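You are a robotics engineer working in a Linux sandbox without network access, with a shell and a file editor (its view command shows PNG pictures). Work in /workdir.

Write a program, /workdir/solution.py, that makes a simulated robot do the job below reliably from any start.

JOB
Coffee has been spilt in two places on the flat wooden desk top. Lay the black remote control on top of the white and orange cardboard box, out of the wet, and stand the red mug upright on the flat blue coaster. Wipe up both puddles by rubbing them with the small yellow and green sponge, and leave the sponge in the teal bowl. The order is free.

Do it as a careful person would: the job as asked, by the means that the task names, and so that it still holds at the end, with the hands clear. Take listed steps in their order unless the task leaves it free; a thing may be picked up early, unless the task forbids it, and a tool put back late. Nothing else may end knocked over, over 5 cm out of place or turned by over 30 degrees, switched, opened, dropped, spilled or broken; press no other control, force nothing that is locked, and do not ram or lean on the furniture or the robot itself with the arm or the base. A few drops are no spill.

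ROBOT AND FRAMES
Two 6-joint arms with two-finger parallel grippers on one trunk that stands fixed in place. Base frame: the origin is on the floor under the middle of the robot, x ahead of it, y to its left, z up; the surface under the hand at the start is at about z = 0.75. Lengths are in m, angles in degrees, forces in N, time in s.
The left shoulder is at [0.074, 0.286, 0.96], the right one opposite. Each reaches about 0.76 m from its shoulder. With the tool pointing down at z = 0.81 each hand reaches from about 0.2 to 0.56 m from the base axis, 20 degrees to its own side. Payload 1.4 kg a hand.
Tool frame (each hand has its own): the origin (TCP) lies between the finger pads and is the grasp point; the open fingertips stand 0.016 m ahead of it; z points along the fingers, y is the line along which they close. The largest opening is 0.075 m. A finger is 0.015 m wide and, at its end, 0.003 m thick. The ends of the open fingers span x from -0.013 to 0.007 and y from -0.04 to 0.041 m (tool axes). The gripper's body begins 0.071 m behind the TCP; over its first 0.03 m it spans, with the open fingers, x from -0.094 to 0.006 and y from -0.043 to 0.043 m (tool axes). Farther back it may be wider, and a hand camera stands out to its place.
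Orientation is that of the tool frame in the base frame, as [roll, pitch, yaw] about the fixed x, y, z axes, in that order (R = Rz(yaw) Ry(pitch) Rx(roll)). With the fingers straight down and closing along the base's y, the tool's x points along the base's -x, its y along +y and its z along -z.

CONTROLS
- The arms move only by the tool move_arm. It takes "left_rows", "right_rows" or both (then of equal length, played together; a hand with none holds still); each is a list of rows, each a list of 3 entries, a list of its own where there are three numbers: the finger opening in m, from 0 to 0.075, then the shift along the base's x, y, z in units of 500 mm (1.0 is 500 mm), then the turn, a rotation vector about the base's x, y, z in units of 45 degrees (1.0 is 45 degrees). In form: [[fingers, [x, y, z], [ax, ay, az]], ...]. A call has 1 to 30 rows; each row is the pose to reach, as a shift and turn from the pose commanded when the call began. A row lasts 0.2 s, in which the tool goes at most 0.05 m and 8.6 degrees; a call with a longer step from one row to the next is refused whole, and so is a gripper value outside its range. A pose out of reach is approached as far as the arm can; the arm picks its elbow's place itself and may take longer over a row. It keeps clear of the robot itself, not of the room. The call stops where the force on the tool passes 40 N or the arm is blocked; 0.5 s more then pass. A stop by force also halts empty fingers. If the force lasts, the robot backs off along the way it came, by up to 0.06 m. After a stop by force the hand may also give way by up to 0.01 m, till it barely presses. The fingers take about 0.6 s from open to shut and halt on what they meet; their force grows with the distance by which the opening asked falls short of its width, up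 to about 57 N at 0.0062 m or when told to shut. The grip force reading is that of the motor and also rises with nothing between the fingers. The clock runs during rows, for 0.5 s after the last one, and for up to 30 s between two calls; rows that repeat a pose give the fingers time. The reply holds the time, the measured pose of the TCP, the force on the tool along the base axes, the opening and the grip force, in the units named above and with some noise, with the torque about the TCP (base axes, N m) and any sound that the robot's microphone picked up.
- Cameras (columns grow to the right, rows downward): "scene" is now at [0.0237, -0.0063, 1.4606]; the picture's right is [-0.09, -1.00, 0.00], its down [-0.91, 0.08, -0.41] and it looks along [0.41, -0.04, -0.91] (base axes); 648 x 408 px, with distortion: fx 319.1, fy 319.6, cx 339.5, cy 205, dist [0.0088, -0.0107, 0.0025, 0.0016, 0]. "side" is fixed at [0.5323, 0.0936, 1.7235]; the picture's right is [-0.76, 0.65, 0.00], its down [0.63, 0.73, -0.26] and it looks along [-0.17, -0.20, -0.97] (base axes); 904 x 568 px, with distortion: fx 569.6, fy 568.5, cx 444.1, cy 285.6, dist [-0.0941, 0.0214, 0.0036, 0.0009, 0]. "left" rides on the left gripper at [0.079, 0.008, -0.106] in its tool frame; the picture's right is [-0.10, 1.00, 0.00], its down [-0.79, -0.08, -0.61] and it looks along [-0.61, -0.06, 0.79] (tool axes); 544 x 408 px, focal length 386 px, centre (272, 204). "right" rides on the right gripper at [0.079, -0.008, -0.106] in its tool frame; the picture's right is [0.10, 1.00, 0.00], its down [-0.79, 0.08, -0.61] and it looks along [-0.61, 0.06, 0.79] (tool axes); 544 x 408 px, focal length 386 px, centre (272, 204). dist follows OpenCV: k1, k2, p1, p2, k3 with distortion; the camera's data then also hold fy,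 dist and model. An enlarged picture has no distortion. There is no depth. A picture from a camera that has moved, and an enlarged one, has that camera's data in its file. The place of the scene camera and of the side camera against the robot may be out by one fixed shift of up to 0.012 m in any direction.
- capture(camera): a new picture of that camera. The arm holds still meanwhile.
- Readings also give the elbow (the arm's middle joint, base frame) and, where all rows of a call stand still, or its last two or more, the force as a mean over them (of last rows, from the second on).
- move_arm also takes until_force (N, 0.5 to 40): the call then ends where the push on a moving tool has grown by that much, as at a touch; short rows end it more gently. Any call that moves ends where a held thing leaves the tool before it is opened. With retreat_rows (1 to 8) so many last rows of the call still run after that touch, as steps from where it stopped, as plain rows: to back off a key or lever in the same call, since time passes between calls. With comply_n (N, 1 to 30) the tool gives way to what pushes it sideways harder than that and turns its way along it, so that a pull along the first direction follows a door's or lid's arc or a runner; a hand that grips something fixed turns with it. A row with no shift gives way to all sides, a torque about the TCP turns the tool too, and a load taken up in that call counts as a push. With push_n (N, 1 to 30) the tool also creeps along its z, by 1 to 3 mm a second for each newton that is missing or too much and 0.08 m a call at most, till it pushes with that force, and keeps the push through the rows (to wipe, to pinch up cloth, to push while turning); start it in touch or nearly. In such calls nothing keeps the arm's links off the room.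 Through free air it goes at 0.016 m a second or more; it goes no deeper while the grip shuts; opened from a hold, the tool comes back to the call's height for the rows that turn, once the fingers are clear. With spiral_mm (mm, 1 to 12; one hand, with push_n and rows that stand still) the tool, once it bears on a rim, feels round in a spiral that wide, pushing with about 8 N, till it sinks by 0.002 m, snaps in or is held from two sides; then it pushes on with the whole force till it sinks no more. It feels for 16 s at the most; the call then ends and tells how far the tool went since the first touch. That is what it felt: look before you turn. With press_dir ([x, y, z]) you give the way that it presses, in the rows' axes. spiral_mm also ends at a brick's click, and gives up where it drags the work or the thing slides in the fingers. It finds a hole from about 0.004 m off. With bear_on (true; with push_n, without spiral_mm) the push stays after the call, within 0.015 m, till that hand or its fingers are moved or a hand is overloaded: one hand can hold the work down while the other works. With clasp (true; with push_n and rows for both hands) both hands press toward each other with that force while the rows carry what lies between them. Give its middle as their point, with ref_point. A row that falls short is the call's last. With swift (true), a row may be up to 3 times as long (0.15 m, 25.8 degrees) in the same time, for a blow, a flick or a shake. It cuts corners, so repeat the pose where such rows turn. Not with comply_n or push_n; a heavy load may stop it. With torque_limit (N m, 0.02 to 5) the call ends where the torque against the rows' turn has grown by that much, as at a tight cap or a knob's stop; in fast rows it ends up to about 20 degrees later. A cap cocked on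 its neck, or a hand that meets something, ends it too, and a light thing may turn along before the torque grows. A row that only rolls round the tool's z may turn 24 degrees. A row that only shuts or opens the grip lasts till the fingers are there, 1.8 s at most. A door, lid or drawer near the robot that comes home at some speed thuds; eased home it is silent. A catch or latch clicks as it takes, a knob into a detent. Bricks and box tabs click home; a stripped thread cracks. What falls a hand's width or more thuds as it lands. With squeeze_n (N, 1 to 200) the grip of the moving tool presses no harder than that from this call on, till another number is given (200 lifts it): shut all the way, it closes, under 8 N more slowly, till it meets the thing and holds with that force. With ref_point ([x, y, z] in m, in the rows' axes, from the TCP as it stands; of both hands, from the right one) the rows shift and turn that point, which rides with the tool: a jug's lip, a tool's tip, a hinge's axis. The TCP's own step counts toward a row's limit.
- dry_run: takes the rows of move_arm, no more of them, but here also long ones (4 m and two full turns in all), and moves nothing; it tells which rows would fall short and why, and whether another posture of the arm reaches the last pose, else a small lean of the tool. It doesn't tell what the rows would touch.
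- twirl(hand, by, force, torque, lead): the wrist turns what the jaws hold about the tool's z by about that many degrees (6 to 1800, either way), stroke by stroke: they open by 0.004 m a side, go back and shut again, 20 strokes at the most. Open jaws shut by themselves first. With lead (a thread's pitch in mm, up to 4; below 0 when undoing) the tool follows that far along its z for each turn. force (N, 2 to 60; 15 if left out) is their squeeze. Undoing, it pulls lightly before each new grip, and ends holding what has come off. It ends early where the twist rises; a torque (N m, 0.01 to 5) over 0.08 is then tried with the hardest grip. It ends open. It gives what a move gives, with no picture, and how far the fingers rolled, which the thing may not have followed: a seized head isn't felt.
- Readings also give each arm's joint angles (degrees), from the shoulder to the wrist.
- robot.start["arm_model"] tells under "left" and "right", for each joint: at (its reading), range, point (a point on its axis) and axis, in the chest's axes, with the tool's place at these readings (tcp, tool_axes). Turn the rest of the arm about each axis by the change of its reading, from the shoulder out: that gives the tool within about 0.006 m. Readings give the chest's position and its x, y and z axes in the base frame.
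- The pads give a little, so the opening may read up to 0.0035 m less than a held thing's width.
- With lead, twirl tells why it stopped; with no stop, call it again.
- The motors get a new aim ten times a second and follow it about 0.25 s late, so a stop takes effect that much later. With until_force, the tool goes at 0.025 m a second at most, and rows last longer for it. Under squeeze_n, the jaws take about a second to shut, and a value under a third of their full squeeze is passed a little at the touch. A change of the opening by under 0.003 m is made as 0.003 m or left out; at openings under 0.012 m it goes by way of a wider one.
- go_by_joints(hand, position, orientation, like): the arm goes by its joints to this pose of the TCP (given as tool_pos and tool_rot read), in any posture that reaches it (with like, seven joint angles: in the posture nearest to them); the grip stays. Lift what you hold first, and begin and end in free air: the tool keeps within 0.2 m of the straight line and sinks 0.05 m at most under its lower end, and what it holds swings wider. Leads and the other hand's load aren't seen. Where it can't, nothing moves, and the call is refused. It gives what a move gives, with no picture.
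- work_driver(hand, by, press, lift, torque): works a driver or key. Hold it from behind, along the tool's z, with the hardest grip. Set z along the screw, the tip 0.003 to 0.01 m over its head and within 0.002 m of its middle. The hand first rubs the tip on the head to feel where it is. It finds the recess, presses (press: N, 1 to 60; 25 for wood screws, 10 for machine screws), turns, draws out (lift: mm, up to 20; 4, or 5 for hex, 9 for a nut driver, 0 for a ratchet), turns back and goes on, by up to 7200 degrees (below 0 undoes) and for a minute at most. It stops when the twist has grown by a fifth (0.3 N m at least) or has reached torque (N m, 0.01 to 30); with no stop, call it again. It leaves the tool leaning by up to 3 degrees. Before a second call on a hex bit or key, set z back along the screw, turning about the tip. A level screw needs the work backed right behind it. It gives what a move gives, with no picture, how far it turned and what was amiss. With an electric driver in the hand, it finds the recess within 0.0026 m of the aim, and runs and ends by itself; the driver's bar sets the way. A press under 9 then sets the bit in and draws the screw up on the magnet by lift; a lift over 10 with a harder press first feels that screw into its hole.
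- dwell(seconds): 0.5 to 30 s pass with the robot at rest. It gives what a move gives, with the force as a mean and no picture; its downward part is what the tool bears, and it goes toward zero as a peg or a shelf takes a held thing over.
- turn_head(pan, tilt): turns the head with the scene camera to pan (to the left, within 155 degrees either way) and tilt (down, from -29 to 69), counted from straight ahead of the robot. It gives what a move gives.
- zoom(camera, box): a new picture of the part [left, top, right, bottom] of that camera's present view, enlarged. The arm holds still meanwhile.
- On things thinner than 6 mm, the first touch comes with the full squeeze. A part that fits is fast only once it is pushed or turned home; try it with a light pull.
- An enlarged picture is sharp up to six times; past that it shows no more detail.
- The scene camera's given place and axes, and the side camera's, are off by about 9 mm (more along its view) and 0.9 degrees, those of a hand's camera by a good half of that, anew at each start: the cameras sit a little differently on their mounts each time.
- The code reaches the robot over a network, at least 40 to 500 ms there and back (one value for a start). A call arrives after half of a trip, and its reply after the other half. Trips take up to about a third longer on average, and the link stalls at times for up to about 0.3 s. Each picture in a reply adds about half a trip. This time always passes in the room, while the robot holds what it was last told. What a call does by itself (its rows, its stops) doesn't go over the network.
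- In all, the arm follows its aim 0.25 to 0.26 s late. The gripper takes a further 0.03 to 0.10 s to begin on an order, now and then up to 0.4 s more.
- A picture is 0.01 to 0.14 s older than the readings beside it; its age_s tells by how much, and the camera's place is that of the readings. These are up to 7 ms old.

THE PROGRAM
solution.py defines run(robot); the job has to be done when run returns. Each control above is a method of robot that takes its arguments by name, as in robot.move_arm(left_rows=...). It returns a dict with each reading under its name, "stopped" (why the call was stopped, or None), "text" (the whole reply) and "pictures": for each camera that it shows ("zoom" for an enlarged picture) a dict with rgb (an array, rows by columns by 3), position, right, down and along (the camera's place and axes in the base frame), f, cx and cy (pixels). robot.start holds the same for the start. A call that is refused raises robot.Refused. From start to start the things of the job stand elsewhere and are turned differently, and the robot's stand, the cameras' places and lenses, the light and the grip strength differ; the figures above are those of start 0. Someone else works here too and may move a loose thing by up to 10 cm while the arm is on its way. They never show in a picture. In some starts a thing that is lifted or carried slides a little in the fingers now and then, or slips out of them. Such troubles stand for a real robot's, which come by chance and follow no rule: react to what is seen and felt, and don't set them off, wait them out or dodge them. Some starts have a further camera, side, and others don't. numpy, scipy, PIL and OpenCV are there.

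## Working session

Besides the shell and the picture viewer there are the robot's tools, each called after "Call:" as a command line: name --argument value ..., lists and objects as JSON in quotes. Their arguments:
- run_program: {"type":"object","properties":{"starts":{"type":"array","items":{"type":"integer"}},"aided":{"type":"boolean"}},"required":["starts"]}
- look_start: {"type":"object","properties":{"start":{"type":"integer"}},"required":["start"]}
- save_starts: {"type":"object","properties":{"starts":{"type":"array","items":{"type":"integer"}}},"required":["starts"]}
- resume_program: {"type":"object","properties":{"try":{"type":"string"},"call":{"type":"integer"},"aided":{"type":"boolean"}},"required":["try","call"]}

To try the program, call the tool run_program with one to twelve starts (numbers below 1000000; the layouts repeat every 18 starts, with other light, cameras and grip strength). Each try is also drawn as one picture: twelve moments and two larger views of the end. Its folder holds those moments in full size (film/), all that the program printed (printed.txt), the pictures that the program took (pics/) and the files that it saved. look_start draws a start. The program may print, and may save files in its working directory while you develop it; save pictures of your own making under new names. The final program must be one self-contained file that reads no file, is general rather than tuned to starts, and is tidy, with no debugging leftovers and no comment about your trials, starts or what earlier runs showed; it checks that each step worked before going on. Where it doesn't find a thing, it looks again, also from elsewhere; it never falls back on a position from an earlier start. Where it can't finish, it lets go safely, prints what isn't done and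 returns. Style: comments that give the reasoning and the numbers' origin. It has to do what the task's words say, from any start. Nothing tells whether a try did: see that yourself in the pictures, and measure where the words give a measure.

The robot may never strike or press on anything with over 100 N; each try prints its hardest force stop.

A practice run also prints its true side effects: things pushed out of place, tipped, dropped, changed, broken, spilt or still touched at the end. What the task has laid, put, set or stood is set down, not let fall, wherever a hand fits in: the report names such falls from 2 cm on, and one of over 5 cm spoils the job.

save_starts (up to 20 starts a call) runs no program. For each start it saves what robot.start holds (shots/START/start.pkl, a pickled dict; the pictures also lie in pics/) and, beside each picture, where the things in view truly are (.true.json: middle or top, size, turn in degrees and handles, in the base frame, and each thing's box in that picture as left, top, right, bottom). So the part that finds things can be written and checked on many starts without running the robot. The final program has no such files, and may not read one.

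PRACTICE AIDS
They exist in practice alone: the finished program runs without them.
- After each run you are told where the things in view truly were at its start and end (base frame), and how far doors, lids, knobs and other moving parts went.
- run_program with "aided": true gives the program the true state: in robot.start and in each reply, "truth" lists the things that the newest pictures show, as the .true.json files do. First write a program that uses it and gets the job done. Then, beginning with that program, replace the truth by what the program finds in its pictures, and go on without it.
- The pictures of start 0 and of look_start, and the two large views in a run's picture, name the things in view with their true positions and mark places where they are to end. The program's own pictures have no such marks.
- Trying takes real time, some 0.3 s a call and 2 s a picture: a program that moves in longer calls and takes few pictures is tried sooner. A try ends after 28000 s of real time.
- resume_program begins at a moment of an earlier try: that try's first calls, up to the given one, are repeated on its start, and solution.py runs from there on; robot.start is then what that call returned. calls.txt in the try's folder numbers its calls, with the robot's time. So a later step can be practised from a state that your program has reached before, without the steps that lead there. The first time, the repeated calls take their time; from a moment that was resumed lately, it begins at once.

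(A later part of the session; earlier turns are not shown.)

```bash
cd /workdir; cat src/a_head.py src/b_vision.py
```

```text
"""Tidy the desk: mug onto the coaster, remote onto the box, wipe up, sponge into the bowl."""
import itertools
import re
from collections import Counter
from dataclasses import dataclass, replace

import cv2
import numpy as np
from scipy.ndimage import map_coordinates
from scipy.optimize import least_squares
from scipy.spatial.transform import Rotation

UP = np.array([0.0, 0.0, 1.0])
DESK_Z = 0.75                  # top of the desk
MAT_Z = 0.753                  # top of the black desk mat
WORK_X = (0.18, 0.82)          # the part of the desk where the things of the job are sought
WORK_Y = (-0.50, 0.45)
OPEN = 0.075                   # widest opening of the fingers


class Setback(Exception):
    """A step did not work out; the hand is put in order and the desk looked over again."""


def turn(vector):
    """Rotation matrix for a rotation vector in degrees."""
    return Rotation.from_rotvec(vector, degrees=True).as_matrix()


def turn_between(start, end):
    """Rotation vector (degrees, base axes) that takes one orientation to another."""
    return Rotation.from_matrix(end @ start.T).as_rotvec(degrees=True)


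def along(yaw):
    """Level unit vector that points to the given yaw."""
    return np.array([np.cos(np.radians(yaw)), np.sin(np.radians(yaw)), 0.0])


def bearing(vector):
    return np.degrees(np.arctan2(vector[1], vector[0]))


def wrap(angle, period=360.0):
    return (angle + period / 2) % period - period / 2


def level_gap(a, b):
    """Distance between two points as seen from above."""
    return float(np.hypot(a[0] - b[0], a[1] - b[1]))


# ------------------------------------------------------------------------------ the things

@dataclass(frozen=True)
class Shape:
    """An upright block with rounded corners, known by its looks. Sizes are measured, in m."""
    looks: str                 # one or more kinds of evidence, see View.evidence
    length: float
    width: float
    height: float
    corner: float
    bevel: float = 0.0         # how much is cut off its level edges

    @property
    def is_round(self):
        return self.corner >= self.length / 2

    def ring(self, z, inset=0.0):
        """The block's level section at height z, in its own axes."""
        radius = max(self.corner - inset, 0.0)
        a, b = self.length / 2 - inset - radius, self.width / 2 - inset - radius
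        steps = np.linspace(0, 90, 9 if self.is_round else 4)
        return np.array([(sx * a, sy * b, z) + radius * along(90 * quarter + step)
                         for quarter, (sx, sy) in enumerate([(1, 1), (-1, 1), (-1, -1), (1, -1)])
                         for step in steps])


MUG = Shape("red", 0.078, 0.078, 0.095, 0.039)
COASTER = Shape("blue", 0.110, 0.090, 0.014, 0.001, 0.001)
BOX = Shape("carton", 0.170, 0.095, 0.060, 0.001)
REMOTE = Shape("dark smooth", 0.180, 0.040, 0.018, 0.007, 0.004)
BOWL = Shape("teal", 0.132, 0.132, 0.041, 0.066)
SPONGE = Shape("foam", 0.094, 0.064, 0.032, 0.006, 0.002)
SPONGE_ON_EDGE = Shape("foam", 0.094, 0.032, 0.064, 0.004, 0.002)
WALLET = Shape("leather", 0.100, 0.069, 0.013, 0.004, 0.002)
# Middle line of the mug's handle: (distance from the mug's axis, height).
HANDLE = np.array([(0.048, 0.081), (0.060, 0.081), (0.070, 0.070), (0.072, 0.055),
                   (0.066, 0.040), (0.050, 0.028)])
HANDLE_RADIUS = 0.008


@dataclass
class Thing:
    """A shape at a place. For the mug, yaw is the way its handle points."""
    shape: Shape
    foot: np.ndarray           # middle of its underside
    yaw: float = 0.0
    support: float = 0.0       # share of its outline in view that the picture bore out

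    @property
    def top(self):
        return self.foot[2] + self.shape.height

    def place(self, own):
        return own @ turn(self.yaw * UP).T + self.foot

    def own(self, points):
        return (points - self.foot) @ turn(self.yaw * UP)

    def shifted(self, shift):
        return replace(self, foot=self.foot + shift)

    def corners(self):
        s = self.shape
        return self.place(np.vstack([s.ring(0, s.bevel), s.ring(s.bevel),
                                     s.ring(s.height - s.bevel), s.ring(s.height, s.bevel)]))

    def handle(self):
        return self.place(np.c_[HANDLE[:, 0], np.zeros(len(HANDLE)), HANDLE[:, 1]])

    def balls(self):
        """Its surface as balls (x, y, z, r), close enough together to keep it off other things."""
        s = self.shape
        line = s.ring(0)
        ends = np.cumsum(np.linalg.norm(line - np.roll(line, 1, axis=0), axis=1))
        marks = np.arange(0, ends[-1], 0.015)
        ring = np.stack([np.interp(marks, ends, line[:, k], period=ends[-1]) for k in range(3)], axis=1)
        points = self.place(np.vstack([ring + z * UP for z in np.linspace(0, s.height, 3)]))
        balls = np.c_[points, np.zeros(len(points))]
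        return np.vstack([balls, np.c_[self.handle(), np.full(len(HANDLE), HANDLE_RADIUS)]]) if s is MUG else balls

    def covers(self, point, margin=0.0):
        """Whether a point lies over the thing, at least a margin within its outline."""
        s, own = self.shape, np.abs(self.own(point))
        if s.is_round:
            return np.hypot(own[0], own[1]) < s.corner - margin
        return own[0] < s.length / 2 - margin and own[1] < s.width / 2 - margin

    def handle_gap(self, points):
        return np.linalg.norm(points[:, None] - self.handle(), axis=2).min(axis=1) - HANDLE_RADIUS

    def gap(self, points):
        """Distance of each point from the thing; below zero inside it."""
        s, own = self.shape, self.own(points)
        flat = np.abs(own[..., :2]) - (s.length / 2 - s.corner, s.width / 2 - s.corner)
        side = (np.linalg.norm(np.maximum(flat, 0), axis=-1)
                + np.minimum(flat.max(axis=-1), 0) - s.corner)
        above = own[..., 2] - s.height
        gap = np.hypot(np.maximum(side, 0), np.maximum(above, 0)) + np.minimum(np.maximum(side, above), 0)
        return np.minimum(gap, self.handle_gap(points)) if s is MUG else gap

    def border(self, view):
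        """Closed line in space round the part of the thing that shows its colour."""
        if self.shape is BOWL:         # its outer wall mirrors the desk, so only the rim counts
            return self.place(BOWL.ring(BOWL.height))
        if self.shape is not MUG:
            corners = self.corners()
            hull = cv2.convexHull(view.project(corners).astype(np.float32), returnPoints=False)
            return corners[hull.ravel()]
        # The mug is white inside, so only the near half of its wall is red.
        radius = MUG.corner
        half = np.degrees(np.arccos(min(radius / max(level_gap(view.pos, self.foot), 1e-3), 0.9)))
        arc = np.array([along(bearing(view.pos - self.foot) + a) for a in np.linspace(-half, half, 19)])
        return self.foot + np.vstack([arc * (radius - 0.002) + 0.002 * UP,
                                      arc[-1] * radius + 0.012 * UP,
                                      arc[-1] * radius + (MUG.height - 0.002) * UP,
                                      arc[-2:0:-1] * (radius - 0.001) + MUG.height * UP,
                                      arc[0] * radius + (MUG.height - 0.002) * UP,
                                      arc[0] * radius + 0.012 * UP])


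# ------------------------------------------------------------------------------ seeing

WOOD = np.array([1.15, 1.0, 0.885])    # the desk's red, green and blue where the box looks white


def white_balance(pixels):
    """Gains for red, green and blue that take a camera's colour cast out, judged by the desk's wood."""
    pixels = pixels.reshape(-1, 1, 3).astype(np.float32) / 255
    hue, sat, val = cv2.split(cv2.cvtColor(pixels, cv2.COLOR_RGB2HSV))
    wood = pixels[(hue > 5) & (hue < 60) & (sat > 0.1) & (sat < 0.48) & (val > 0.35) & (val < 0.97)]
    if len(wood) < 1000:
        return np.ones(3)
    colour = np.median(wood, axis=0)
    return WOOD * colour[1] / colour


class View:
    """A picture without distortion (a hand's, or an enlarged one) and where it was taken from."""

    def __init__(self, picture, gains=(1.0, 1.0, 1.0)):
        self.rgb = picture["rgb"]
        self.size = np.array(self.rgb.shape[1::-1])
        self.f = picture["f"]
        self.centre = np.array([picture["cx"], picture["cy"]]) - 0.5    # counted in pixel middles
        self.pos = np.array(picture["position"], float)
        self.axes = Rotation.from_matrix(
            np.array([picture["right"], picture["down"], picture["along"]]).T).as_matrix()
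        self.hidden = np.zeros(self.rgb.shape[:2], np.uint8)            # where something is in the way
        balanced = np.where(self.rgb < 255, np.minimum(self.rgb * np.array(gains) / 255, 1), 1)   # glare stays white
        smooth = cv2.GaussianBlur(balanced.astype(np.float32), (0, 0), 0.8)
        self.hue, self.sat, self.val = cv2.split(cv2.cvtColor(smooth, cv2.COLOR_RGB2HSV))

    def project(self, points):
        own = (points - self.pos) @ self.axes
        return own[..., :2] / np.maximum(own[..., 2:], 0.01) * self.f + self.centre

    def on_level(self, pixels, z):
        """Where the pixels' rays meet the level plane at height z."""
        flat = (np.asarray(pixels, float) - self.centre) / self.f
        rays = np.concatenate([flat, np.ones_like(flat[..., :1])], axis=-1) @ self.axes.T
        return self.pos + rays * (z - self.pos[2]) / np.minimum(rays[..., 2:], -1e-3)

    def scale(self, point):
        """Pixels per metre at a point."""
        return self.f / max((point - self.pos) @ self.axes[:, 2], 0.03)

    def cover(self, points, margin=0):
        """Mask of the pixels that the points' hull takes up, widened by a margin in pixels."""
        hull = cv2.convexHull(np.clip(self.project(points), -3000, 3000).round().astype(np.int32))
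        mask = cv2.fillConvexPoly(np.zeros_like(self.hidden), hull, 1)
        return cv2.polylines(mask, [hull], True, 1, 2 * margin + 1)

    def hide(self, points, margin=3):
        self.hidden |= self.cover(points, margin)

    def reveal(self, *colours):
        """The arm is marked generously; where these colours show, on both sides of an edge, it isn't there."""
        plain = np.max([self.evidence(colour) for colour in colours], axis=0).astype(np.uint8)
        self.hidden &= 1 - cv2.erode(cv2.dilate(plain, np.ones((9, 9), np.uint8)), np.ones((15, 15), np.uint8))

    def sees(self, pixels):
        inside = np.all((pixels > 2) & (pixels < self.size - 3), axis=-1)
        return inside & (pick(self.hidden, pixels) == 0)

    def evidence(self, colour):
        """A map that is higher by about 1 on a thing of this colour than around it.

        The bounds lie well outside the spread of hue and saturation that light and
        cameras cause, and between the colours that are alike (mug and wallet, box and
        coffee, bowl and coaster).
        """
        hue, sat, val = self.hue, self.sat, self.val
        if colour == "dark":           # the remote is at least three times darker than wood or box
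            return -np.log(val + 0.06) / np.log(3.0)
        if colour == "smooth":         # on the mat it is no darker, but has less than half of its grain
            log = np.log(self.rgb.mean(axis=2, dtype=np.float32) + 8)
            grain = np.abs(cv2.GaussianBlur(log, (0, 0), 0.8) - cv2.GaussianBlur(log, (0, 0), 1.6))
            grain = cv2.erode(cv2.blur(grain, (7, 7)), np.ones((11, 11), np.uint8))
            dark = (val < 0.35) & (sat < 0.35) & (self.hidden == 0)
            smooth = dark & (grain < 0.5 * np.percentile(np.r_[grain[dark], 0.0], 60))
            return 0.7 * cv2.morphologyEx(smooth.astype(np.float32), cv2.MORPH_CLOSE, np.ones((7, 7)))

        def tint(low, high, least_sat, least_val):
            return ((hue - low) % 360 < high - low) & (sat > least_sat) & (val > least_val)

        if colour == "deep red":
            mask = tint(-15, 11, 0.62, 0.12)
        elif colour == "red":          # toward its outline the glaze mirrors the room and pales
            mask = tint(-15, 11, 0.27, 0.12)
        elif colour == "key":
            mask = tint(-20, 12, 0.42, 0.15)
        elif colour == "blue":
            mask = tint(204, 240, 0.25, 0.30)
        elif colour == "teal":
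            mask = tint(160, 203, 0.18, 0.10)
        elif colour == "foam":         # green, yellow, or yellow that is washed out by glare
            mask = tint(75, 165, 0.18, 0.08) | tint(40, 75, 0.35, 0.12) | tint(48, 75, 0.15, 0.85)
        elif colour == "leather":
            mask = tint(-20, 15, 0.28, 0.06) & (sat < 0.66) & (val < 0.6)
        elif colour == "coffee":
            mask = tint(14, 39, 0.50, 0.06) & (val < 0.62)
        elif colour == "orange":
            mask = tint(14, 42, 0.50, 0.55)
        else:                          # carton: orange or white
            mask = tint(14, 42, 0.50, 0.45) | ((sat < 0.14) & (val > 0.42))
        return mask.astype(np.float32)


def pick(image, pixels):
    """Values of an image at the nearest pixels."""
    u = np.clip(np.rint(pixels[..., 0]).astype(int), 0, image.shape[1] - 1)
    v = np.clip(np.rint(pixels[..., 1]).astype(int), 0, image.shape[0] - 1)
    return image[v, u]


def outline(view, thing, count=120):
    """Points evenly spread along a thing's border in the picture, and their outward normals."""
    line = thing.border(view)
    line = np.vstack([line, line[:1]])
    pixels = view.project(line)
    sides = np.diff(pixels, axis=0)
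    length = np.linalg.norm(sides, axis=1) + 1e-9
    ends = np.cumsum(np.linalg.norm(np.diff(line, axis=0), axis=1) + 1e-9)
    marks = (np.arange(count) + 0.5) / count * ends[-1]
    index = np.searchsorted(ends, marks)
    points = np.stack([np.interp(marks, np.r_[0, ends], line[:, k]) for k in range(3)], axis=1)
    sense = np.sign(cv2.contourArea(pixels.astype(np.float32), oriented=True))
    normals = (sense * np.c_[sides[:, 1], -sides[:, 0]] / length[:, None])[index]
    if thing.shape is MUG:             # no edge shows where the handle, red as well, is in the way
        handle = thing.handle()
        handle = handle[(handle - thing.foot) @ along(bearing(thing.foot - view.pos)) < MUG.corner]
        apart = np.linalg.norm(view.project(points)[:, None] - view.project(handle), axis=2)
        free = np.all(apart > 1.5 * HANDLE_RADIUS * view.scale(thing.foot), axis=1)
        return points[free], normals[free]
    return points, normals


def share_in_view(view, thing):
    return view.sees(view.project(outline(view, thing)[0])).mean()


def borne_out(view, thing):
    """The share of a fit's whole outline, hidden parts included, that the picture bears out."""
    return thing.support * share_in_view(view, thing)


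def trace_edges(contrast, pixels, normals, reach):
    """Along each normal, the best step within reach: its place and its strength from 0 to 1."""
    offsets = np.arange(-reach, reach + 0.1, 0.5)
    spots = pixels + offsets[:, None, None] * normals
    steps = np.clip(contrast(spots, normals), 0, None)
    best = (steps * (1 - 0.3 * np.abs(offsets[:, None]) / reach)).argmax(axis=0)
    near = np.abs(offsets[:, None] - offsets[best]) <= 3
    weights = steps ** 2 * near + 1e-9
    shift = (weights * offsets[:, None]).sum(axis=0) / weights.sum(axis=0)
    return pixels + shift[:, None] * normals, np.minimum(steps[best, np.arange(len(best))], 1.0)


def sample(image, pixels):
    return map_coordinates(image, [pixels[..., 1], pixels[..., 0]], order=1, mode="nearest")


def softened(miss, limit):
    """Misses that count less and less beyond the limit, so that stray edges do no harm."""
    return miss / np.sqrt(1 + (miss / limit) ** 2)


def search(view, guess, span, yaws, rise=0.0):
    """Slide, turn and raise the guess over a grid, and keep the place where its outline fits best."""
    step = 0.004
    depth = max(step * view.scale(guess.foot), 2.0)
    maps = [cv2.GaussianBlur(view.evidence(kind), (0, 0), depth / 2) for kind in guess.shape.looks.split()]
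    shifts = np.array(list(itertools.product(*(np.arange(-far, far + step / 2, step) for far in (span, span, rise)))))
    best, best_score = guess, -np.inf
    for yaw in yaws:
        points, normals = outline(view, replace(guess, yaw=yaw), 60)
        pixels = view.project(points + shifts[:, None])
        steps = np.max([pick(each, pixels - depth * normals) - pick(each, pixels + depth * normals)
                        for each in maps], axis=0)
        # An edge that should show and doesn't counts against a place; of equals, the nearest wins.
        score = ((np.clip(steps, -1, 1) - 0.3) * view.sees(pixels)).mean(axis=1) - np.linalg.norm(shifts, axis=1) / 2
        if score.max() > best_score:
            best_score = score.max()
            best = replace(guess, foot=guess.foot + shifts[score.argmax()], yaw=yaw)
    return best


def refine(view, guess, slack=0.05, twist=20.0, rise=0.0, lean=0.0, pivot=None):
    """Fit a thing's outline to the edges in the picture.

    slack (m), twist (degrees) and rise (m) say how unsure the guess's place, yaw and height
    are. A hand's camera leans by some degrees more than it reads; with lean (degrees) and a
    pivot (the TCP) that is fitted too, so that the result is right relative to the fingers.
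    Returns the thing and the lean as a rotation vector.
    """
    maps = [view.evidence(kind) for kind in guess.shape.looks.split()]
    spread = np.array([slack, slack, rise, 0.0 if guess.shape.is_round else twist, lean, lean])
    pivot = guess.foot if pivot is None else pivot

    def contrast(spots, normals):
        return np.max([sample(each, spots - 2 * normals) - sample(each, spots + 2 * normals) for each in maps], axis=0)

    def posed(state):
        change = state * spread
        thing = replace(guess, foot=guess.foot + change[:3], yaw=guess.yaw + change[3])
        return thing, np.r_[change[4:], 0.0]

    def shown(points, tip):
        return view.project((points - pivot) @ turn(tip) + pivot)

    state = np.zeros(6)
    wide = max(0.007 * view.scale(guess.foot), 5.0)
    for reach in (wide, wide, wide * 0.6, 5.0, 4.0):
        thing, tip = posed(state)
        points, normals = outline(view, thing)
        own = thing.own(points)
        edges, strength = trace_edges(contrast, shown(points, tip), normals, reach)
        weight = strength * view.sees(edges) * (strength > 0.3)

        def misses(state):
            thing, tip = posed(state)
            return ((shown(thing.place(own), tip) - edges) * normals).sum(axis=1)

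        # Neighbouring edge points err together, so each counts as if it were 3 px uncertain.
        state = least_squares(
            lambda s: np.r_[weight * softened(misses(s), reach / 2) / 3, s], state).x
    thing, tip = posed(state)
    matched = (weight > 0) & (np.abs(misses(state)) < max(2.0, wide / 4))
    visible = view.sees(shown(thing.place(own), tip))
    thing.support = matched.sum() / max(visible.sum(), len(own) / 3)
    return thing, tip


def blobs(view, mask, z, least_area, most_area=1.0):
    """Patches of a mask over the work area, largest first, each as its points at height z.

    Streaks, such as the mat's green hem, are left out: a patch has to be at least half as
    wide as a square of the least area.
    """
    width = max(int(0.55 * np.sqrt(least_area) * view.scale(view.on_level(view.centre, z))) | 1, 3)
    mask = (mask > 0.5).astype(np.uint8) & (1 - view.hidden)
    mask = cv2.morphologyEx(mask, cv2.MORPH_OPEN, np.ones((width, width), np.uint8))
    count, labels, stats, middles = cv2.connectedComponentsWithStats(mask)
    found = []
    for k in np.argsort(-stats[1:, cv2.CC_STAT_AREA]) + 1:
        middle = view.on_level(middles[k], z)
        area = stats[k, cv2.CC_STAT_AREA] / view.scale(middle) ** 2
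        if (least_area <= area <= most_area and WORK_X[0] < middle[0] < WORK_X[1]
                and WORK_Y[0] < middle[1] < WORK_Y[1]):
            found.append(view.on_level(np.argwhere(labels == k)[:, ::-1], z))
    return found


def seek(view, guess, span, twist=90.0):
    """The best fit within a span (m) and a twist (degrees) of the guess."""
    steps = 0 if guess.shape.is_round else int(twist / 7.5)
    return refine(view, search(view, guess, span, guess.yaw + 7.5 * np.arange(-steps, steps + 1)))[0]


def find(view, shape, z, placed=lambda fit: fit):
    """The best fit of a shape, sought round the patches of its colour.

    It is taken to stand at height z; placed may put each fit on whatever it lies on.
    """
    level = z + shape.height / 2
    if shape is REMOTE:     # by its red key, or as a smooth dark patch, should it lie keys down
        seeds = [(patch, 0.08) for patch in blobs(view, view.evidence("key"), level, 3e-5, 3e-4)[:4]]
        seeds += [(patch, 0.03) for patch in blobs(view, view.evidence("smooth"), level, 1.5e-3, 1.1e-2)[:3]]
    elif shape is BOX:      # white is everywhere, so by its orange end
        seeds = [(patch, 0.07) for patch in blobs(view, view.evidence("orange"), level, 5e-4)[:3]]
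    else:                   # the sponge may leave no more of the bowl to be seen than its rim
        colours = {MUG: ["deep red"], BOWL: ["teal", "foam"]}.get(shape, [shape.looks])
        seeds = [(patch, 0.04) for patch in blobs(view, sum(map(view.evidence, colours)), level, 3e-4)[:3]]
    seeds = [(np.r_[patch.mean(axis=0)[:2], z], span) for patch, span in seeds]
    fits = [(seek(view, Thing(shape, seed), span), seed) for seed, span in seeds]
    # Much else is dark and has straight edges, so the remote has to lie round its seed and show nearly whole.
    fits = [placed(fit) for fit, seed in fits if shape is not REMOTE or fit.covers(seed, -0.01)]
    fits = [fit for fit in fits if shape is not REMOTE or borne_out(view, fit) > 0.62]
    return max(fits, key=lambda thing: thing.support, default=Thing(shape, np.zeros(3)))


def in_line(view, thing, z):
    """The thing as standing at another height along the same line of sight."""
    half = thing.shape.height / 2
    return replace(thing, foot=view.on_level(view.project(thing.foot + half * UP), z + half) - half * UP)


def at_level(view, thing, z):
    """The thing fitted anew as standing at another height."""
    return seek(view, in_line(view, thing, z), 0.012, 0.0)


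def find_handle(view, mug):
    """Turn the mug to where most of its handle falls on red outside of its body."""
    red = cv2.GaussianBlur(view.evidence("red"), (0, 0), 1.5)
    body = view.cover(mug.corners(), 2)
    yaws = np.arange(-180.0, 180.0, 4.0)
    scores = []
    for yaw in yaws:
        pixels = view.project(replace(mug, yaw=yaw).handle())
        scores.append(((pick(red, pixels) - 0.3) * (pick(body, pixels) == 0)).sum())
    scores = np.convolve(np.tile(scores, 3), np.ones(3), "same")[len(yaws):2 * len(yaws)]
    return replace(mug, yaw=float(yaws[scores.argmax()]))
```

```bash
cd /workdir; cat src/c_arm.py src/d_desk.py
```

```text
# ------------------------------------------------------------------------------ the arms

@dataclass(frozen=True)
class Pose:
    """A place of the TCP. The fingers point down, leaning forward by tilt toward heading."""
    pos: np.ndarray
    heading: float
    tilt: float

    @property
    def axes(self):
        return turn(self.heading * UP) @ turn([0, -self.tilt, 0]) @ np.diag([-1.0, 1.0, -1.0])

    def shifted(self, shift):
        return replace(self, pos=self.pos + shift)

    def at_height(self, z):
        return replace(self, pos=np.r_[self.pos[:2], z])


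@dataclass(frozen=True)
class Hold:
    """How a thing sits in the fingers."""
    name: str
    shape: Shape
    foot: np.ndarray           # from the TCP: ahead along the heading, to the left, up
    yaw: float                 # from the heading
    tilt: float
    opening: float             # of the fingers before taking it and after letting go
    aside: float = 0.0         # how far to the left of the grip the open fingers come down

    def thing_at(self, pose):
        return Thing(self.shape, pose.pos + turn(pose.heading * UP) @ self.foot, pose.heading + self.yaw)

    def pose_for(self, foot, heading):
        return Pose(foot - turn(heading * UP) @ self.foot, heading, self.tilt)


# A finger, measured in the hands' own pictures: at each z of the tool, the x of its
# slanted edge and its thickness. Its straight edge lies at x = 0.006.
FINGER_Z = np.array([0.016, 0.008, 0.0, -0.010, -0.020, -0.030, -0.040, -0.055])
FINGER_X = np.array([-0.0046, -0.0126, -0.0193, -0.0257, -0.0322, -0.0385, -0.047, -0.066])
FINGER_THICK = np.array([0.0027, 0.0033, 0.0042, 0.0055, 0.0087, 0.013, 0.017, 0.021])
TIP_DROP = 0.016               # the fingertips lie this far below the TCP, at any tilt used here
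WRIST_LINK = 0.074
LEAST_BEND = 22.0              # with a straighter elbow, neither place nor force is read truly
# Folded up, the hand meets its own upper arm: the wrist's pitch, and the most that the elbow
# may then read (both in degrees, as dry_run tells them).
FOLD = ((-24, -5, 16, 20, 27, 35, 49, 73, 88), (175, 169, 163, 157, 151, 145, 139, 133, 130))


def finger(side, width):
    """Corner points of one finger in the tool's axes."""
    return np.array([(x, side * (width / 2 + out), z)
                     for z, slant, thick in zip(FINGER_Z, FINGER_X, FINGER_THICK)
                     for x in (0.006, slant) for out in (0.0, thick)])


def finger_edges(width):
    """The lines along which a hand's camera sees the fingers end, in the tool's axes."""
    lines = []
    for side in (-1, 1):
        z = np.linspace(0.014, -0.022, 20)
        lines.append(np.c_[np.interp(-z, -FINGER_Z, FINGER_X), np.full(20, side * width / 2), z])
        z = np.linspace(0.015, -0.038, 24)
        lines.append(np.c_[np.interp(-z, [-0.016, 0.0], [0.004, 0.006]),
                           side * (width / 2 + np.interp(-z, -FINGER_Z, FINGER_THICK)), z])
        lines.append(np.array([(0.003, side * (width / 2 + out), 0.016) for out in (0.0008, 0.002)]))
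    return lines


class Arm:
    """One arm: its reach, its soft joints and its hand's camera."""

    def __init__(self, robot, side):
        self.robot, self.side = robot, side
        self.outward = 1.0 if side == "left" else -1.0
        model = robot.start["arm_model"][side]
        joints = np.array(model["point"]) + robot.start["chest position"]
        self.base, shoulder, _, elbow, wrist = joints[:5]
        self.shoulder_z, self.shoulder_out = shoulder[2], level_gap(shoulder, self.base)
        self.upper, self.fore = np.linalg.norm(elbow - shoulder), np.linalg.norm(wrist - elbow)
        self.read(robot.start)
        # Rows count from the pose last commanded, so that pose is kept as the aim. The trim
        # is how far the aim has to lie off the wanted pose to make up for sag and friction.
        self.aim_pos, self.aim_axes = self.pos, self.axes
        self.pose = Pose(self.pos, bearing(-self.axes[:, 0]), 0.0)
        self.trim_pos, self.trim_turn = np.zeros(3), np.zeros(3)
        self.opening = OPEN
        self.gains = white_balance(robot.start["pictures"][side]["rgb"])
        self.mount = np.zeros(6)       # error of the camera's mount: shift (m) and turn (degrees)
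        self.offset = np.zeros(3)      # where this hand finds things, less where the head sees them
        self.load = None               # the Hold of what it has taken up
        self.taken_from = None

    def read(self, reply):
        self.pos = np.array(reply[self.side + "_tool_pos"], float)
        self.axes = Rotation.from_euler("xyz", reply[self.side + "_tool_rot"], degrees=True).as_matrix()
        self.width = reply[self.side + "_width"]
        self.squeeze = reply[self.side + "_gripper_force"]
        self.elbow = np.array(reply[self.side + "_elbow"], float)

    # -- reach and room

    def wrist(self, pos, axes):
        """The wrist's pitch joint, the way from it toward the hand, and the way the arm points."""
        # From the arm model: the last two axes cross here, WRIST_LINK beyond the pitch joint.
        centre = pos + axes @ (-0.044, 0.0, -0.166)
        out = along(bearing(centre - self.base))
        link = out * (axes[:, 2] @ out) + UP * axes[2, 2]
        link /= np.linalg.norm(link)
        return centre - WRIST_LINK * link, link, out

    def drawn_in(self, pos, axes):
        """The place, drawn toward the shoulder if need be so that the elbow stays bent."""
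        wrist, _, out = self.wrist(pos, axes)
        longest_squared = (self.upper ** 2 + self.fore ** 2
                           + 2 * self.upper * self.fore * np.cos(np.radians(LEAST_BEND)))
        farthest = self.shoulder_out + np.sqrt(longest_squared - (wrist[2] - self.shoulder_z) ** 2)
        return pos - out * max((wrist - self.base) @ out - farthest, 0.0)

    def posture(self, pose):
        """The margin (degrees) to the nearest end of a joint, and balls (x, y, z, r) round the wrist."""
        axes = pose.axes
        wrist, link, out = self.wrist(pose.pos, axes)
        centre, across = wrist + WRIST_LINK * link, np.cross(UP, out)
        ahead, high = (wrist - self.base) @ out - self.shoulder_out, wrist[2] - self.shoulder_z
        cosine = (ahead ** 2 + high ** 2 - self.upper ** 2 - self.fore ** 2) / (2 * self.upper * self.fore)
        bend = np.arccos(np.clip(cosine, -1, 1))
        lift = np.arctan2(ahead, high) - np.arctan2(self.fore * np.sin(bend),
                                                    self.upper + self.fore * np.cos(bend))
        elbow = np.degrees(bend) + 13.75                   # the elbow reads 13.75 when straight
        pitch = 180 - np.degrees(np.arctan2(link @ out, -link[2]) + lift) - elbow
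        front = np.cross(link, across)
        roll = np.degrees(np.arctan2(axes[:, 1] @ front, axes[:, 1] @ np.cross(front, axes[:, 2])))
        sway = np.degrees(np.arcsin(axes[:, 2] @ across))
        # Near full stretch a degree of the elbow is worth under a millimetre of reach, so it counts half.
        margin = min((np.degrees(bend) - LEAST_BEND) / 2, np.interp(pitch, *FOLD) - elbow, 88 - abs(pitch),
                     88 - abs(sway), 118 - abs(roll), 88 + np.degrees(lift),
                     (level_gap(centre, self.base) - 0.10) * 500)
        balls = np.array([np.r_[centre, 0.035], np.r_[centre + 0.055 * front, 0.037], np.r_[wrist, 0.045]])
        return margin, balls

    def body(self, pose, width):
        """The hand and wrist at a pose as balls (x, y, z, r): (fingers, all the rest)."""
        fingers = np.vstack([finger(-1, width), finger(1, width)])
        rest = np.array([(x, y, -0.076, 0.005) for x in (0.006, -0.094) for y in (-0.043, 0.043)]
                        + [(x, 0.008 * self.outward, -0.117, r)
                           for x, r in ((0.0, 0.01), (0.03, 0.008), (0.055, 0.008), (0.081, 0.017))])
        axes = pose.axes
        rest[:, :3] = rest[:, :3] @ axes.T + pose.pos
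        return (np.c_[fingers @ axes.T + pose.pos, np.zeros(len(fingers))],
                np.vstack([rest, self.posture(pose)[1]]))

    def hide_in(self, view):
        """Mark the arm where it stands in the way of the head's camera."""
        fingers, rest = self.body(self.pose, self.width)
        hand, camera, (centre, front, wrist) = rest[:4], rest[4:8], rest[8:]
        elbow = np.r_[self.elbow, 0.055]
        shoulder = np.r_[self.base[:2], self.shoulder_z, 0.06]
        ring = np.array([along(yaw) for yaw in range(0, 360, 30)]) @ view.axes.T
        for part in (fingers[:32], fingers[32:], camera, [*hand, centre, front],
                     [front, wrist], [wrist, elbow], [elbow, shoulder]):
            view.hide(np.vstack([ball[:3] + (ball[3] + 0.008) * ring for ball in part]) - self.offset, 0)

    def facing(self, pos, heading):
        """The heading, counted so that it lies within half a turn of the arm's own direction."""
        own = bearing(pos - self.base)
        return own + wrap(heading - own)

    def polar(self, pose):
        """A pose as the arm sees it: its swing, radius and height, its heading from the swing, its tilt."""
        swing = bearing(pose.pos - self.base)
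        return np.array([swing, level_gap(pose.pos, self.base), pose.pos[2], pose.heading - swing, pose.tilt])

    def from_polar(self, swing, radius, z, heading, tilt):
        return Pose(self.base + radius * along(swing), swing + heading, tilt).at_height(z)

    def course(self, start, end, pace):
        """Poses about pace metres apart that lead to the end. They swing round the shoulder, and so stay in reach."""
        turning = np.hypot(end.heading - start.heading, end.tilt - start.tilt)
        rows = int(max(np.linalg.norm(end.pos - start.pos) / pace, turning / min(pace * 300, 7.0))) + 1
        return [self.from_polar(*mix) for mix in np.linspace(self.polar(start), self.polar(end), rows + 1)[1:]]

    # -- moving

    def play(self, poses):
        """Command poses, one a row, with the trim added."""
        trim = turn(self.trim_turn)
        aims = [(self.drawn_in(pose.pos + self.trim_pos, trim @ pose.axes), trim @ pose.axes) for pose in poses]
        for _ in range(60):
            # Short calls keep every row's turn well below half a turn, where it would be ambiguous.
            aims = self.within_limits(aims)
            aims = aims[self.send(aims[:20]):]
            if not aims:
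                self.pose = poses[-1]
                return
        self.halt("it is stopped again and again")

    def within_limits(self, aims):
        """The same way, with rows put in where a step is over the robot's 0.05 m or 8.6 degrees."""
        rows, last = [], (self.aim_pos, self.aim_axes)
        for pos, axes in aims:
            twist = turn_between(last[1], axes)
            parts = int(max(np.linalg.norm(pos - last[0]) / 0.048, np.linalg.norm(twist) / 8.2)) + 1
            rows += [(last[0] + (pos - last[0]) * k / parts, turn(twist * k / parts) @ last[1])
                     for k in range(1, parts + 1)]
            last = pos, axes
        return rows

    def send(self, aims):
        """One call of the robot. Returns how many of the rows are done."""
        rows = [[float(self.opening), ((pos - self.aim_pos) / 0.5).tolist(),
                 (turn_between(self.aim_axes, axes) / 45).tolist()] for pos, axes in aims]
        try:
            reply = self.robot.move_arm(**{self.side + "_rows": rows})
        except self.robot.Refused as refusal:
            self.halt(refusal)
        self.read(reply)
        stop = reply["stopped"] or ("out of reach" if "out of reach" in reply["text"] else None)
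        if not stop:
            self.aim_pos, self.aim_axes = aims[-1]
            return len(aims)
        # After a stop, or a row that fell short, the robot takes the place that it got to as its command.
        came_from = self.aim_pos
        self.aim_pos, self.aim_axes = self.pos, self.axes
        row = re.search(r"row (\d+)", stop)
        # A soft thing that gives in the grip can pass for lost; the grip itself knows better.
        if row and "left the tool" in stop and (self.holds() or self.opening > self.width + 0.003):
            return int(row.group(1)) - 1
        if "blocked" in stop and len(aims) > 1:            # don't stay leaning on whatever it is
            back = came_from - self.pos
            self.send([(self.pos + back * min(0.04 / (np.linalg.norm(back) + 1e-6), 1.0), self.axes)])
        self.halt(stop)

    def halt(self, reason):
        self.pose = Pose(self.pos, self.facing(self.pos, bearing(self.axes[:, 1]) - 90),
                         np.degrees(np.arccos(np.clip(-self.axes[2, 2], -1, 1))))
        self.drop_trim()
        raise Setback(f"the {self.side} arm was stopped: {reason}")

    def check_aim(self):
        """Empty and in free air the hand rests within 8 mm of its aim; if not, the aim was lost track of."""
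        if np.linalg.norm(self.pos - self.aim_pos) > 0.008:
            self.aim_pos, self.aim_axes = self.pos, self.axes
            self.play([self.pose])

    def carried(self):
        """The held thing, where the head should see it by the readings."""
        return self.load.thing_at(replace(self.pose, pos=self.pos - self.offset))

    def holds(self):
        """Whether the fingers press on something: empty, they shut fully or read next to no force."""
        return self.width > 0.003 and self.squeeze > 2.0

    def move(self, end, pace=0.03):
        self.play(self.course(self.pose, end, pace))

    def make_up(self):
        """The soft joints stop short of the aim, most of all under a load; add what is missing to the trim."""
        self.trim_pos = self.trim_pos + self.pose.pos - self.pos
        self.trim_turn = self.trim_turn + turn_between(self.axes, self.pose.axes)
        self.play([self.pose])

    def sink(self, floor, press, step):
        """Go straight down to a height, or until something bears the hand. Returns whether it does.

        All joints keep turning the same way, so their friction drags the hand by the same
        amount at each step; making up for it keeps the hand on its line within a millimetre.
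        The force reading is mostly that friction, but the arm is a spring of about 0.45 N/mm.
        Friction alone holds the hand above its aim by 16 mm per metre of reach at the most,
        so a lag that exceeds this by press (m) tells of a touch.
        """
        most = 0.016 * level_gap(self.pos, self.base) + press
        while self.pos[2] > floor + 0.001:
            self.trim_pos = self.trim_pos + np.clip(self.pose.pos - self.pos, -0.008, 0.008) * (1, 1, 0)
            self.play([self.pose.shifted(-np.clip(self.pos[2] - floor, 0.002, step) * UP)])
            lag = self.pos - self.aim_pos
            if lag[2] > most or np.linalg.norm(lag[:2]) > 0.024:
                return True
        return False

    def relax(self, press):
        """Aim at the very place where the hand is, so that it doesn't spring when it lets go."""
        self.drop_trim()
        self.play([replace(self.pose, pos=self.pos - press * UP)])

    def drop_trim(self):
        self.trim_pos, self.trim_turn = np.zeros(3), np.zeros(3)

    def set_opening(self, opening):
        self.opening = opening
        self.play([self.pose] * 2)

    # -- the hand's camera

    def take(self):
        return View(self.robot.capture(camera=self.side)["pictures"][self.side], self.gains)

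    def look(self, lean=(0.0, 0.0, 0.0)):
        """A picture from the hand, with the fingers marked and its mount and lean put right."""
        view = self.take()
        view.pos = view.pos + view.axes @ self.mount[:3]
        view.axes = view.axes @ turn(self.mount[3:])
        for side in (-1, 1):
            points = finger(side, self.width) @ self.axes.T + self.pos
            view.hide(points[:20], 5)
            view.hide(points[16:], 5)
        view.pos, view.axes = self.pos + turn(lean) @ (view.pos - self.pos), turn(lean) @ view.axes
        return view

    def calibrate(self, shots):
        """Find how the camera sits on its mount, from where the open fingers show in its pictures.

        A shot is (view, TCP, tool axes). The fingers stay put while the background changes,
        so the mean of the pictures' edges shows them alone.
        """
        view, pos, axes = shots[0]
        lines = [(line @ axes.T + pos - view.pos) @ view.axes for line in finger_edges(OPEN)]
        logs = [cv2.GaussianBlur(np.log(shot[0].rgb.astype(np.float32) + 12), (0, 0), 1.0) for shot in shots]

        def shown(points, shift):
            moved = points - shift
            return moved[..., :2] / moved[..., 2:] * view.f + view.centre

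        def contrast(spots, normals):
            steps = [np.linalg.norm(pick(log, spots + 1.5 * normals) - pick(log, spots - 1.5 * normals), axis=-1)
                     for log in logs]
            return np.mean(np.tanh(np.array(steps) / 0.5), axis=0)

        tangents = np.vstack([np.gradient(shown(line, 0.0), axis=0) for line in lines])
        normals = tangents[:, ::-1] * (1, -1) / np.linalg.norm(tangents, axis=1, keepdims=True)
        points = np.vstack(lines)
        # The mount is out by about 3 mm across the view and 6 mm along it: search four times as far.
        across = np.arange(-0.012, 0.0121, 0.0008)
        best, best_score = np.zeros(3), -1.0
        for depth in np.arange(-0.026, 0.0261, 0.0015):
            shifts = np.array([(x, y, depth) for x in across for y in across])
            score = contrast(shown(points, shifts[:, None]), normals).mean(axis=1)
            if score.max() > best_score:
                best, best_score = shifts[score.argmax()], score.max()
        edges, strength = trace_edges(contrast, shown(points, best), normals, 3.0)
        spread = np.array([0.004, 0.004, 0.008, 0.3, 0.3, 0.3])

        def misses(state):
            mount = state * spread
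            miss = ((shown((points - mount[:3]) @ turn(mount[3:]), 0.0) - edges) * normals).sum(axis=1)
            return np.r_[strength * softened(miss, 1.5), state]

        self.mount = least_squares(misses, np.r_[best, 0, 0, 0] / spread).x * spread
        return best_score



# ------------------------------------------------------------------------------ the desk

SURE = 0.4                     # a thing counts as found where this much of its outline is borne out
NAMES = {"mug", "coaster", "remote", "box", "sponge", "bowl", "wallet"}
SPONGE_IN_BOWL = 0.012         # the bowl's curved wall keeps the sponge this high above the desk
SEATED = 0.05                  # with its middle less than this inside the rim, an end of the sponge lies on it
# The robot's own black platform ends at x = 0.15 and stands up to 0.12 m above the desk.
PLATFORM = Thing(Shape("", 0.60, 0.96, 0.12, 0.001), np.array([-0.15, 0.0, DESK_Z]))


class Desk:
    """The things and the coffee, as the head's camera sees them."""

    def __init__(self, robot, arms):
        self.robot, self.arms = robot, arms
        self.nearer = 0.0      # how much nearer to the desk the camera is than it reads
        self.things = {}
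        self.puddles = []      # each as points on the desk, as it was before any wiping
        robot.turn_head(pan=0.0, tilt=58.0)
        self.whole = View(robot.capture(camera="scene")["pictures"]["scene"])
        ahead = self.whole.cover(np.array([(x, y, DESK_Z) for x in (0.3, 0.75) for y in (-0.25, 0.1)]))
        self.gains = white_balance(self.whole.rgb[ahead > 0])

    def picture(self, middle, reach):
        """An enlarged picture of what lies within reach (m) of a point, with the arms marked."""
        half = reach * self.whole.scale(middle) * self.whole.size / self.whole.size[1]
        half = np.minimum(half, self.whole.size / 2)
        centre = np.clip(self.whole.project(middle), half, self.whole.size - half)
        box = [int(round(edge)) for edge in np.r_[centre - half, centre + half]]
        view = View(self.robot.zoom(camera="scene", box=box)["pictures"]["zoom"], self.gains)
        view.pos = view.pos + self.nearer * self.whole.axes[:, 2]
        view.hide(PLATFORM.corners() + (0.025, 0, 0))
        for arm in self.arms:
            arm.hide_in(view)
        return view

    def overview(self):
        return self.picture(np.array([0.46, -0.02, DESK_Z]), 0.29)

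    def calibrate(self):
        """The camera's distance is out by up to 3 cm, which the size of box and bowl shows."""
        view = self.overview()
        misses = []
        for shape, z in ((BOX, MAT_Z), (BOWL, DESK_Z)):
            sized = refine(view, find(view, shape, z), rise=0.02)[0]
            if sized.support > 0.6:
                misses.append((sized.foot[2] - z) / -self.whole.axes[2, 2])
        self.nearer = float(np.clip(np.mean(misses), -0.04, 0.04)) if misses else 0.0

    def sight(self, view):
        """The things that a picture shows, by name, and the names of those whose last place it shows empty."""
        found, gone = {}, set()

        def note(name, *fits):
            best, kept = max(fits, key=lambda thing: thing.support), None
            if name in self.things and self.things[name].support:
                # Partly hidden, a thing can fit wrongly. So it stays where it was unless clearly more
                # speaks for another place, and much more if the little that shows of it still fits
                # or that place is farther than anybody moves it.
                kept = refine(view, self.things[name], slack=0.0, twist=0.0)[0]
                fits_still = kept.support > 0.65 * min(3 * share_in_view(view, kept), 1.0)
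                is_far = level_gap(best.foot, kept.foot) > 0.13
                needed = max(borne_out(view, kept) + 0.1, 0.6 * fits_still, 0.5 * is_far)
                if kept.support > 0.65 or borne_out(view, best) < needed:
                    best = kept
            if best.support > SURE:
                found[name] = best
            elif kept and kept.support < 0.25 and share_in_view(view, kept) > 0.6:
                gone.add(name)
            return found.get(name, self.things.get(name))

        def lies_on(fit, base, z):
            return base and base.covers(in_line(view, fit, z).foot)

        def placed(fit):
            """Remote and sponge are so low that what shows in line with box or bowl must lie there."""
            for base, z in ((box, MAT_Z + BOX.height), (bowl, DESK_Z + SPONGE_IN_BOWL)):
                if lies_on(fit, base, z):
                    return at_level(view, fit, z)
            return fit

        box, bowl = note("box", find(view, BOX, MAT_Z)), note("bowl", find(view, BOWL, DESK_Z))
        note("wallet", find(view, WALLET, DESK_Z))
        remotes = [find(view, REMOTE, DESK_Z, placed)]
        if "box" in found:     # there a large dark patch can only be the remote, even if the mat hides an edge
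            dark = (view.val < 0.3) * (view.sat < 0.4) * view.cover(box.place(BOX.ring(BOX.height)))
            remotes += [seek(view, Thing(REMOTE, np.r_[patch.mean(axis=0)[:2], box.top]), 0.024)
                        for patch in blobs(view, dark, box.top + REMOTE.height / 2, 2e-3)]
            remotes = [fit for fit in remotes if fit.foot[2] >= box.top and fit.support > SURE] or remotes
        remote = note("remote", *remotes)
        if "remote" in found and remote.foot[2] > MAT_Z:           # lying on the box, it hides much of its outline
            view.hide(remote.corners())
            box = note("box", find(view, BOX, MAT_Z))
        sponge = note("sponge", *(find(view, shape, DESK_Z, placed) for shape in (SPONGE, SPONGE_ON_EDGE)))
        if bowl and ("sponge" not in found or bowl.covers(sponge.foot)):
            # The bowl's wall mirrors the sponge and so blurs its outline; there its colour has to tell.
            for patch in blobs(view, view.evidence("foam"), bowl.top, 2.5e-3):
                if bowl.covers(patch.mean(axis=0), SEATED):
                    found["sponge"] = Thing(SPONGE, bowl.foot + SPONGE_IN_BOWL * UP)
        mug = refine(view, find_handle(view, find(view, MUG, MAT_Z)))[0]
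        mug = note("mug", mug, placed(mug))                        # it may also stand behind the box
        for name in {"mug", "box"} & set(found):
            view.hide(found[name].corners())
        coaster = note("coaster", find(view, COASTER, MAT_Z))
        if "mug" in found and lies_on(mug, coaster, MAT_Z + COASTER.height) and mug.foot[2] < coaster.top:
            found["mug"] = in_line(view, mug, coaster.top)
        return found, gone

    def survey(self, view=None, names=NAMES, by_head=True):
        """Look the desk over. What is hidden keeps its last place; returns the names of what shows."""
        view = view or self.overview()
        for arm in self.arms:
            if arm.load:
                view.hide(arm.carried().balls()[:, :3], 6)
                names = names - {arm.load.name}
        found, gone = self.sight(view)
        self.things = {name: thing for name, thing in self.things.items() if name not in gone & names}
        # What only a hand has seen is left without support, so that the head won't take it for gone.
        self.things.update({name: replace(found[name], support=found[name].support * by_head)
                            for name in names & set(found)})
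        return names & set(found)

    def place_of(self, name):
        if name not in self.things:
            raise Setback(f"the {name} is gone from its place")
        return self.things[name]

    def stands_between(self, name, start, end):
        things = self.things
        return {name, start, end} <= set(things) and any(
            things[name].covers(point, -0.02) for point in np.linspace(things[start].foot, things[end].foot, 12))

    def has_changed(self, arm):
        """Whether a new survey shows something moved, or gone from its place, that may now be in a hand's way."""
        near = {name: thing for name, thing in self.things.items() if level_gap(thing.foot, arm.pos) < 0.28}
        self.survey()
        return any(name not in self.things or level_gap(was.foot, self.things[name].foot) > 0.012
                   for name, was in near.items())

    def bare(self, view):
        """The picture with all things marked, so that only the open desk is left."""
        for thing in self.things.values():
            view.hide(thing.balls()[:, :3], 4)
        return view

    def find_puddles(self, view):
        """Make the puddles up to two, from the patches of coffee colour that have pale wood all round them."""
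        rated = []
        for patch in blobs(self.bare(view), view.evidence("coffee"), DESK_Z, 4e-4, 0.015):
            middle = patch.mean(axis=0)
            ring = view.project(middle + (np.ptp(patch, axis=0).max() / 2 + 0.012)
                                * np.array([along(yaw) for yaw in range(0, 360, 10)]))
            wood = view.sees(ring) & (pick(view.sat, ring) < 0.4) & (pick(view.val, ring) > 0.3)
            if wood.mean() > 0.5 and all(level_gap(middle, known.mean(axis=0)) > 0.06 for known in self.puddles):
                rated.append((wood.mean() * len(patch), patch))
        self.puddles = (self.puddles + [patch for _, patch in sorted(rated, key=lambda entry: -entry[0])])[:2]

    def still_wet(self, puddle):
        """The points round a puddle's place that show coffee, down to a thin film."""
        middle = puddle.mean(axis=0)
        view = self.bare(self.picture(middle, 0.09))
        near = view.cover(puddle, int(0.03 * view.scale(middle))) > 0
        # The wood's own saturation varies by 0.1; a puddle adds 0.5 to it, a drop or a film less.
        tinted = (view.sat > np.median(view.sat[near]) + 0.15) & (view.hue > 14) & (view.hue < 45)
        patches = blobs(view, tinted & near, DESK_Z, 8e-6)
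        return np.vstack(patches + [np.zeros((0, 3))])
```

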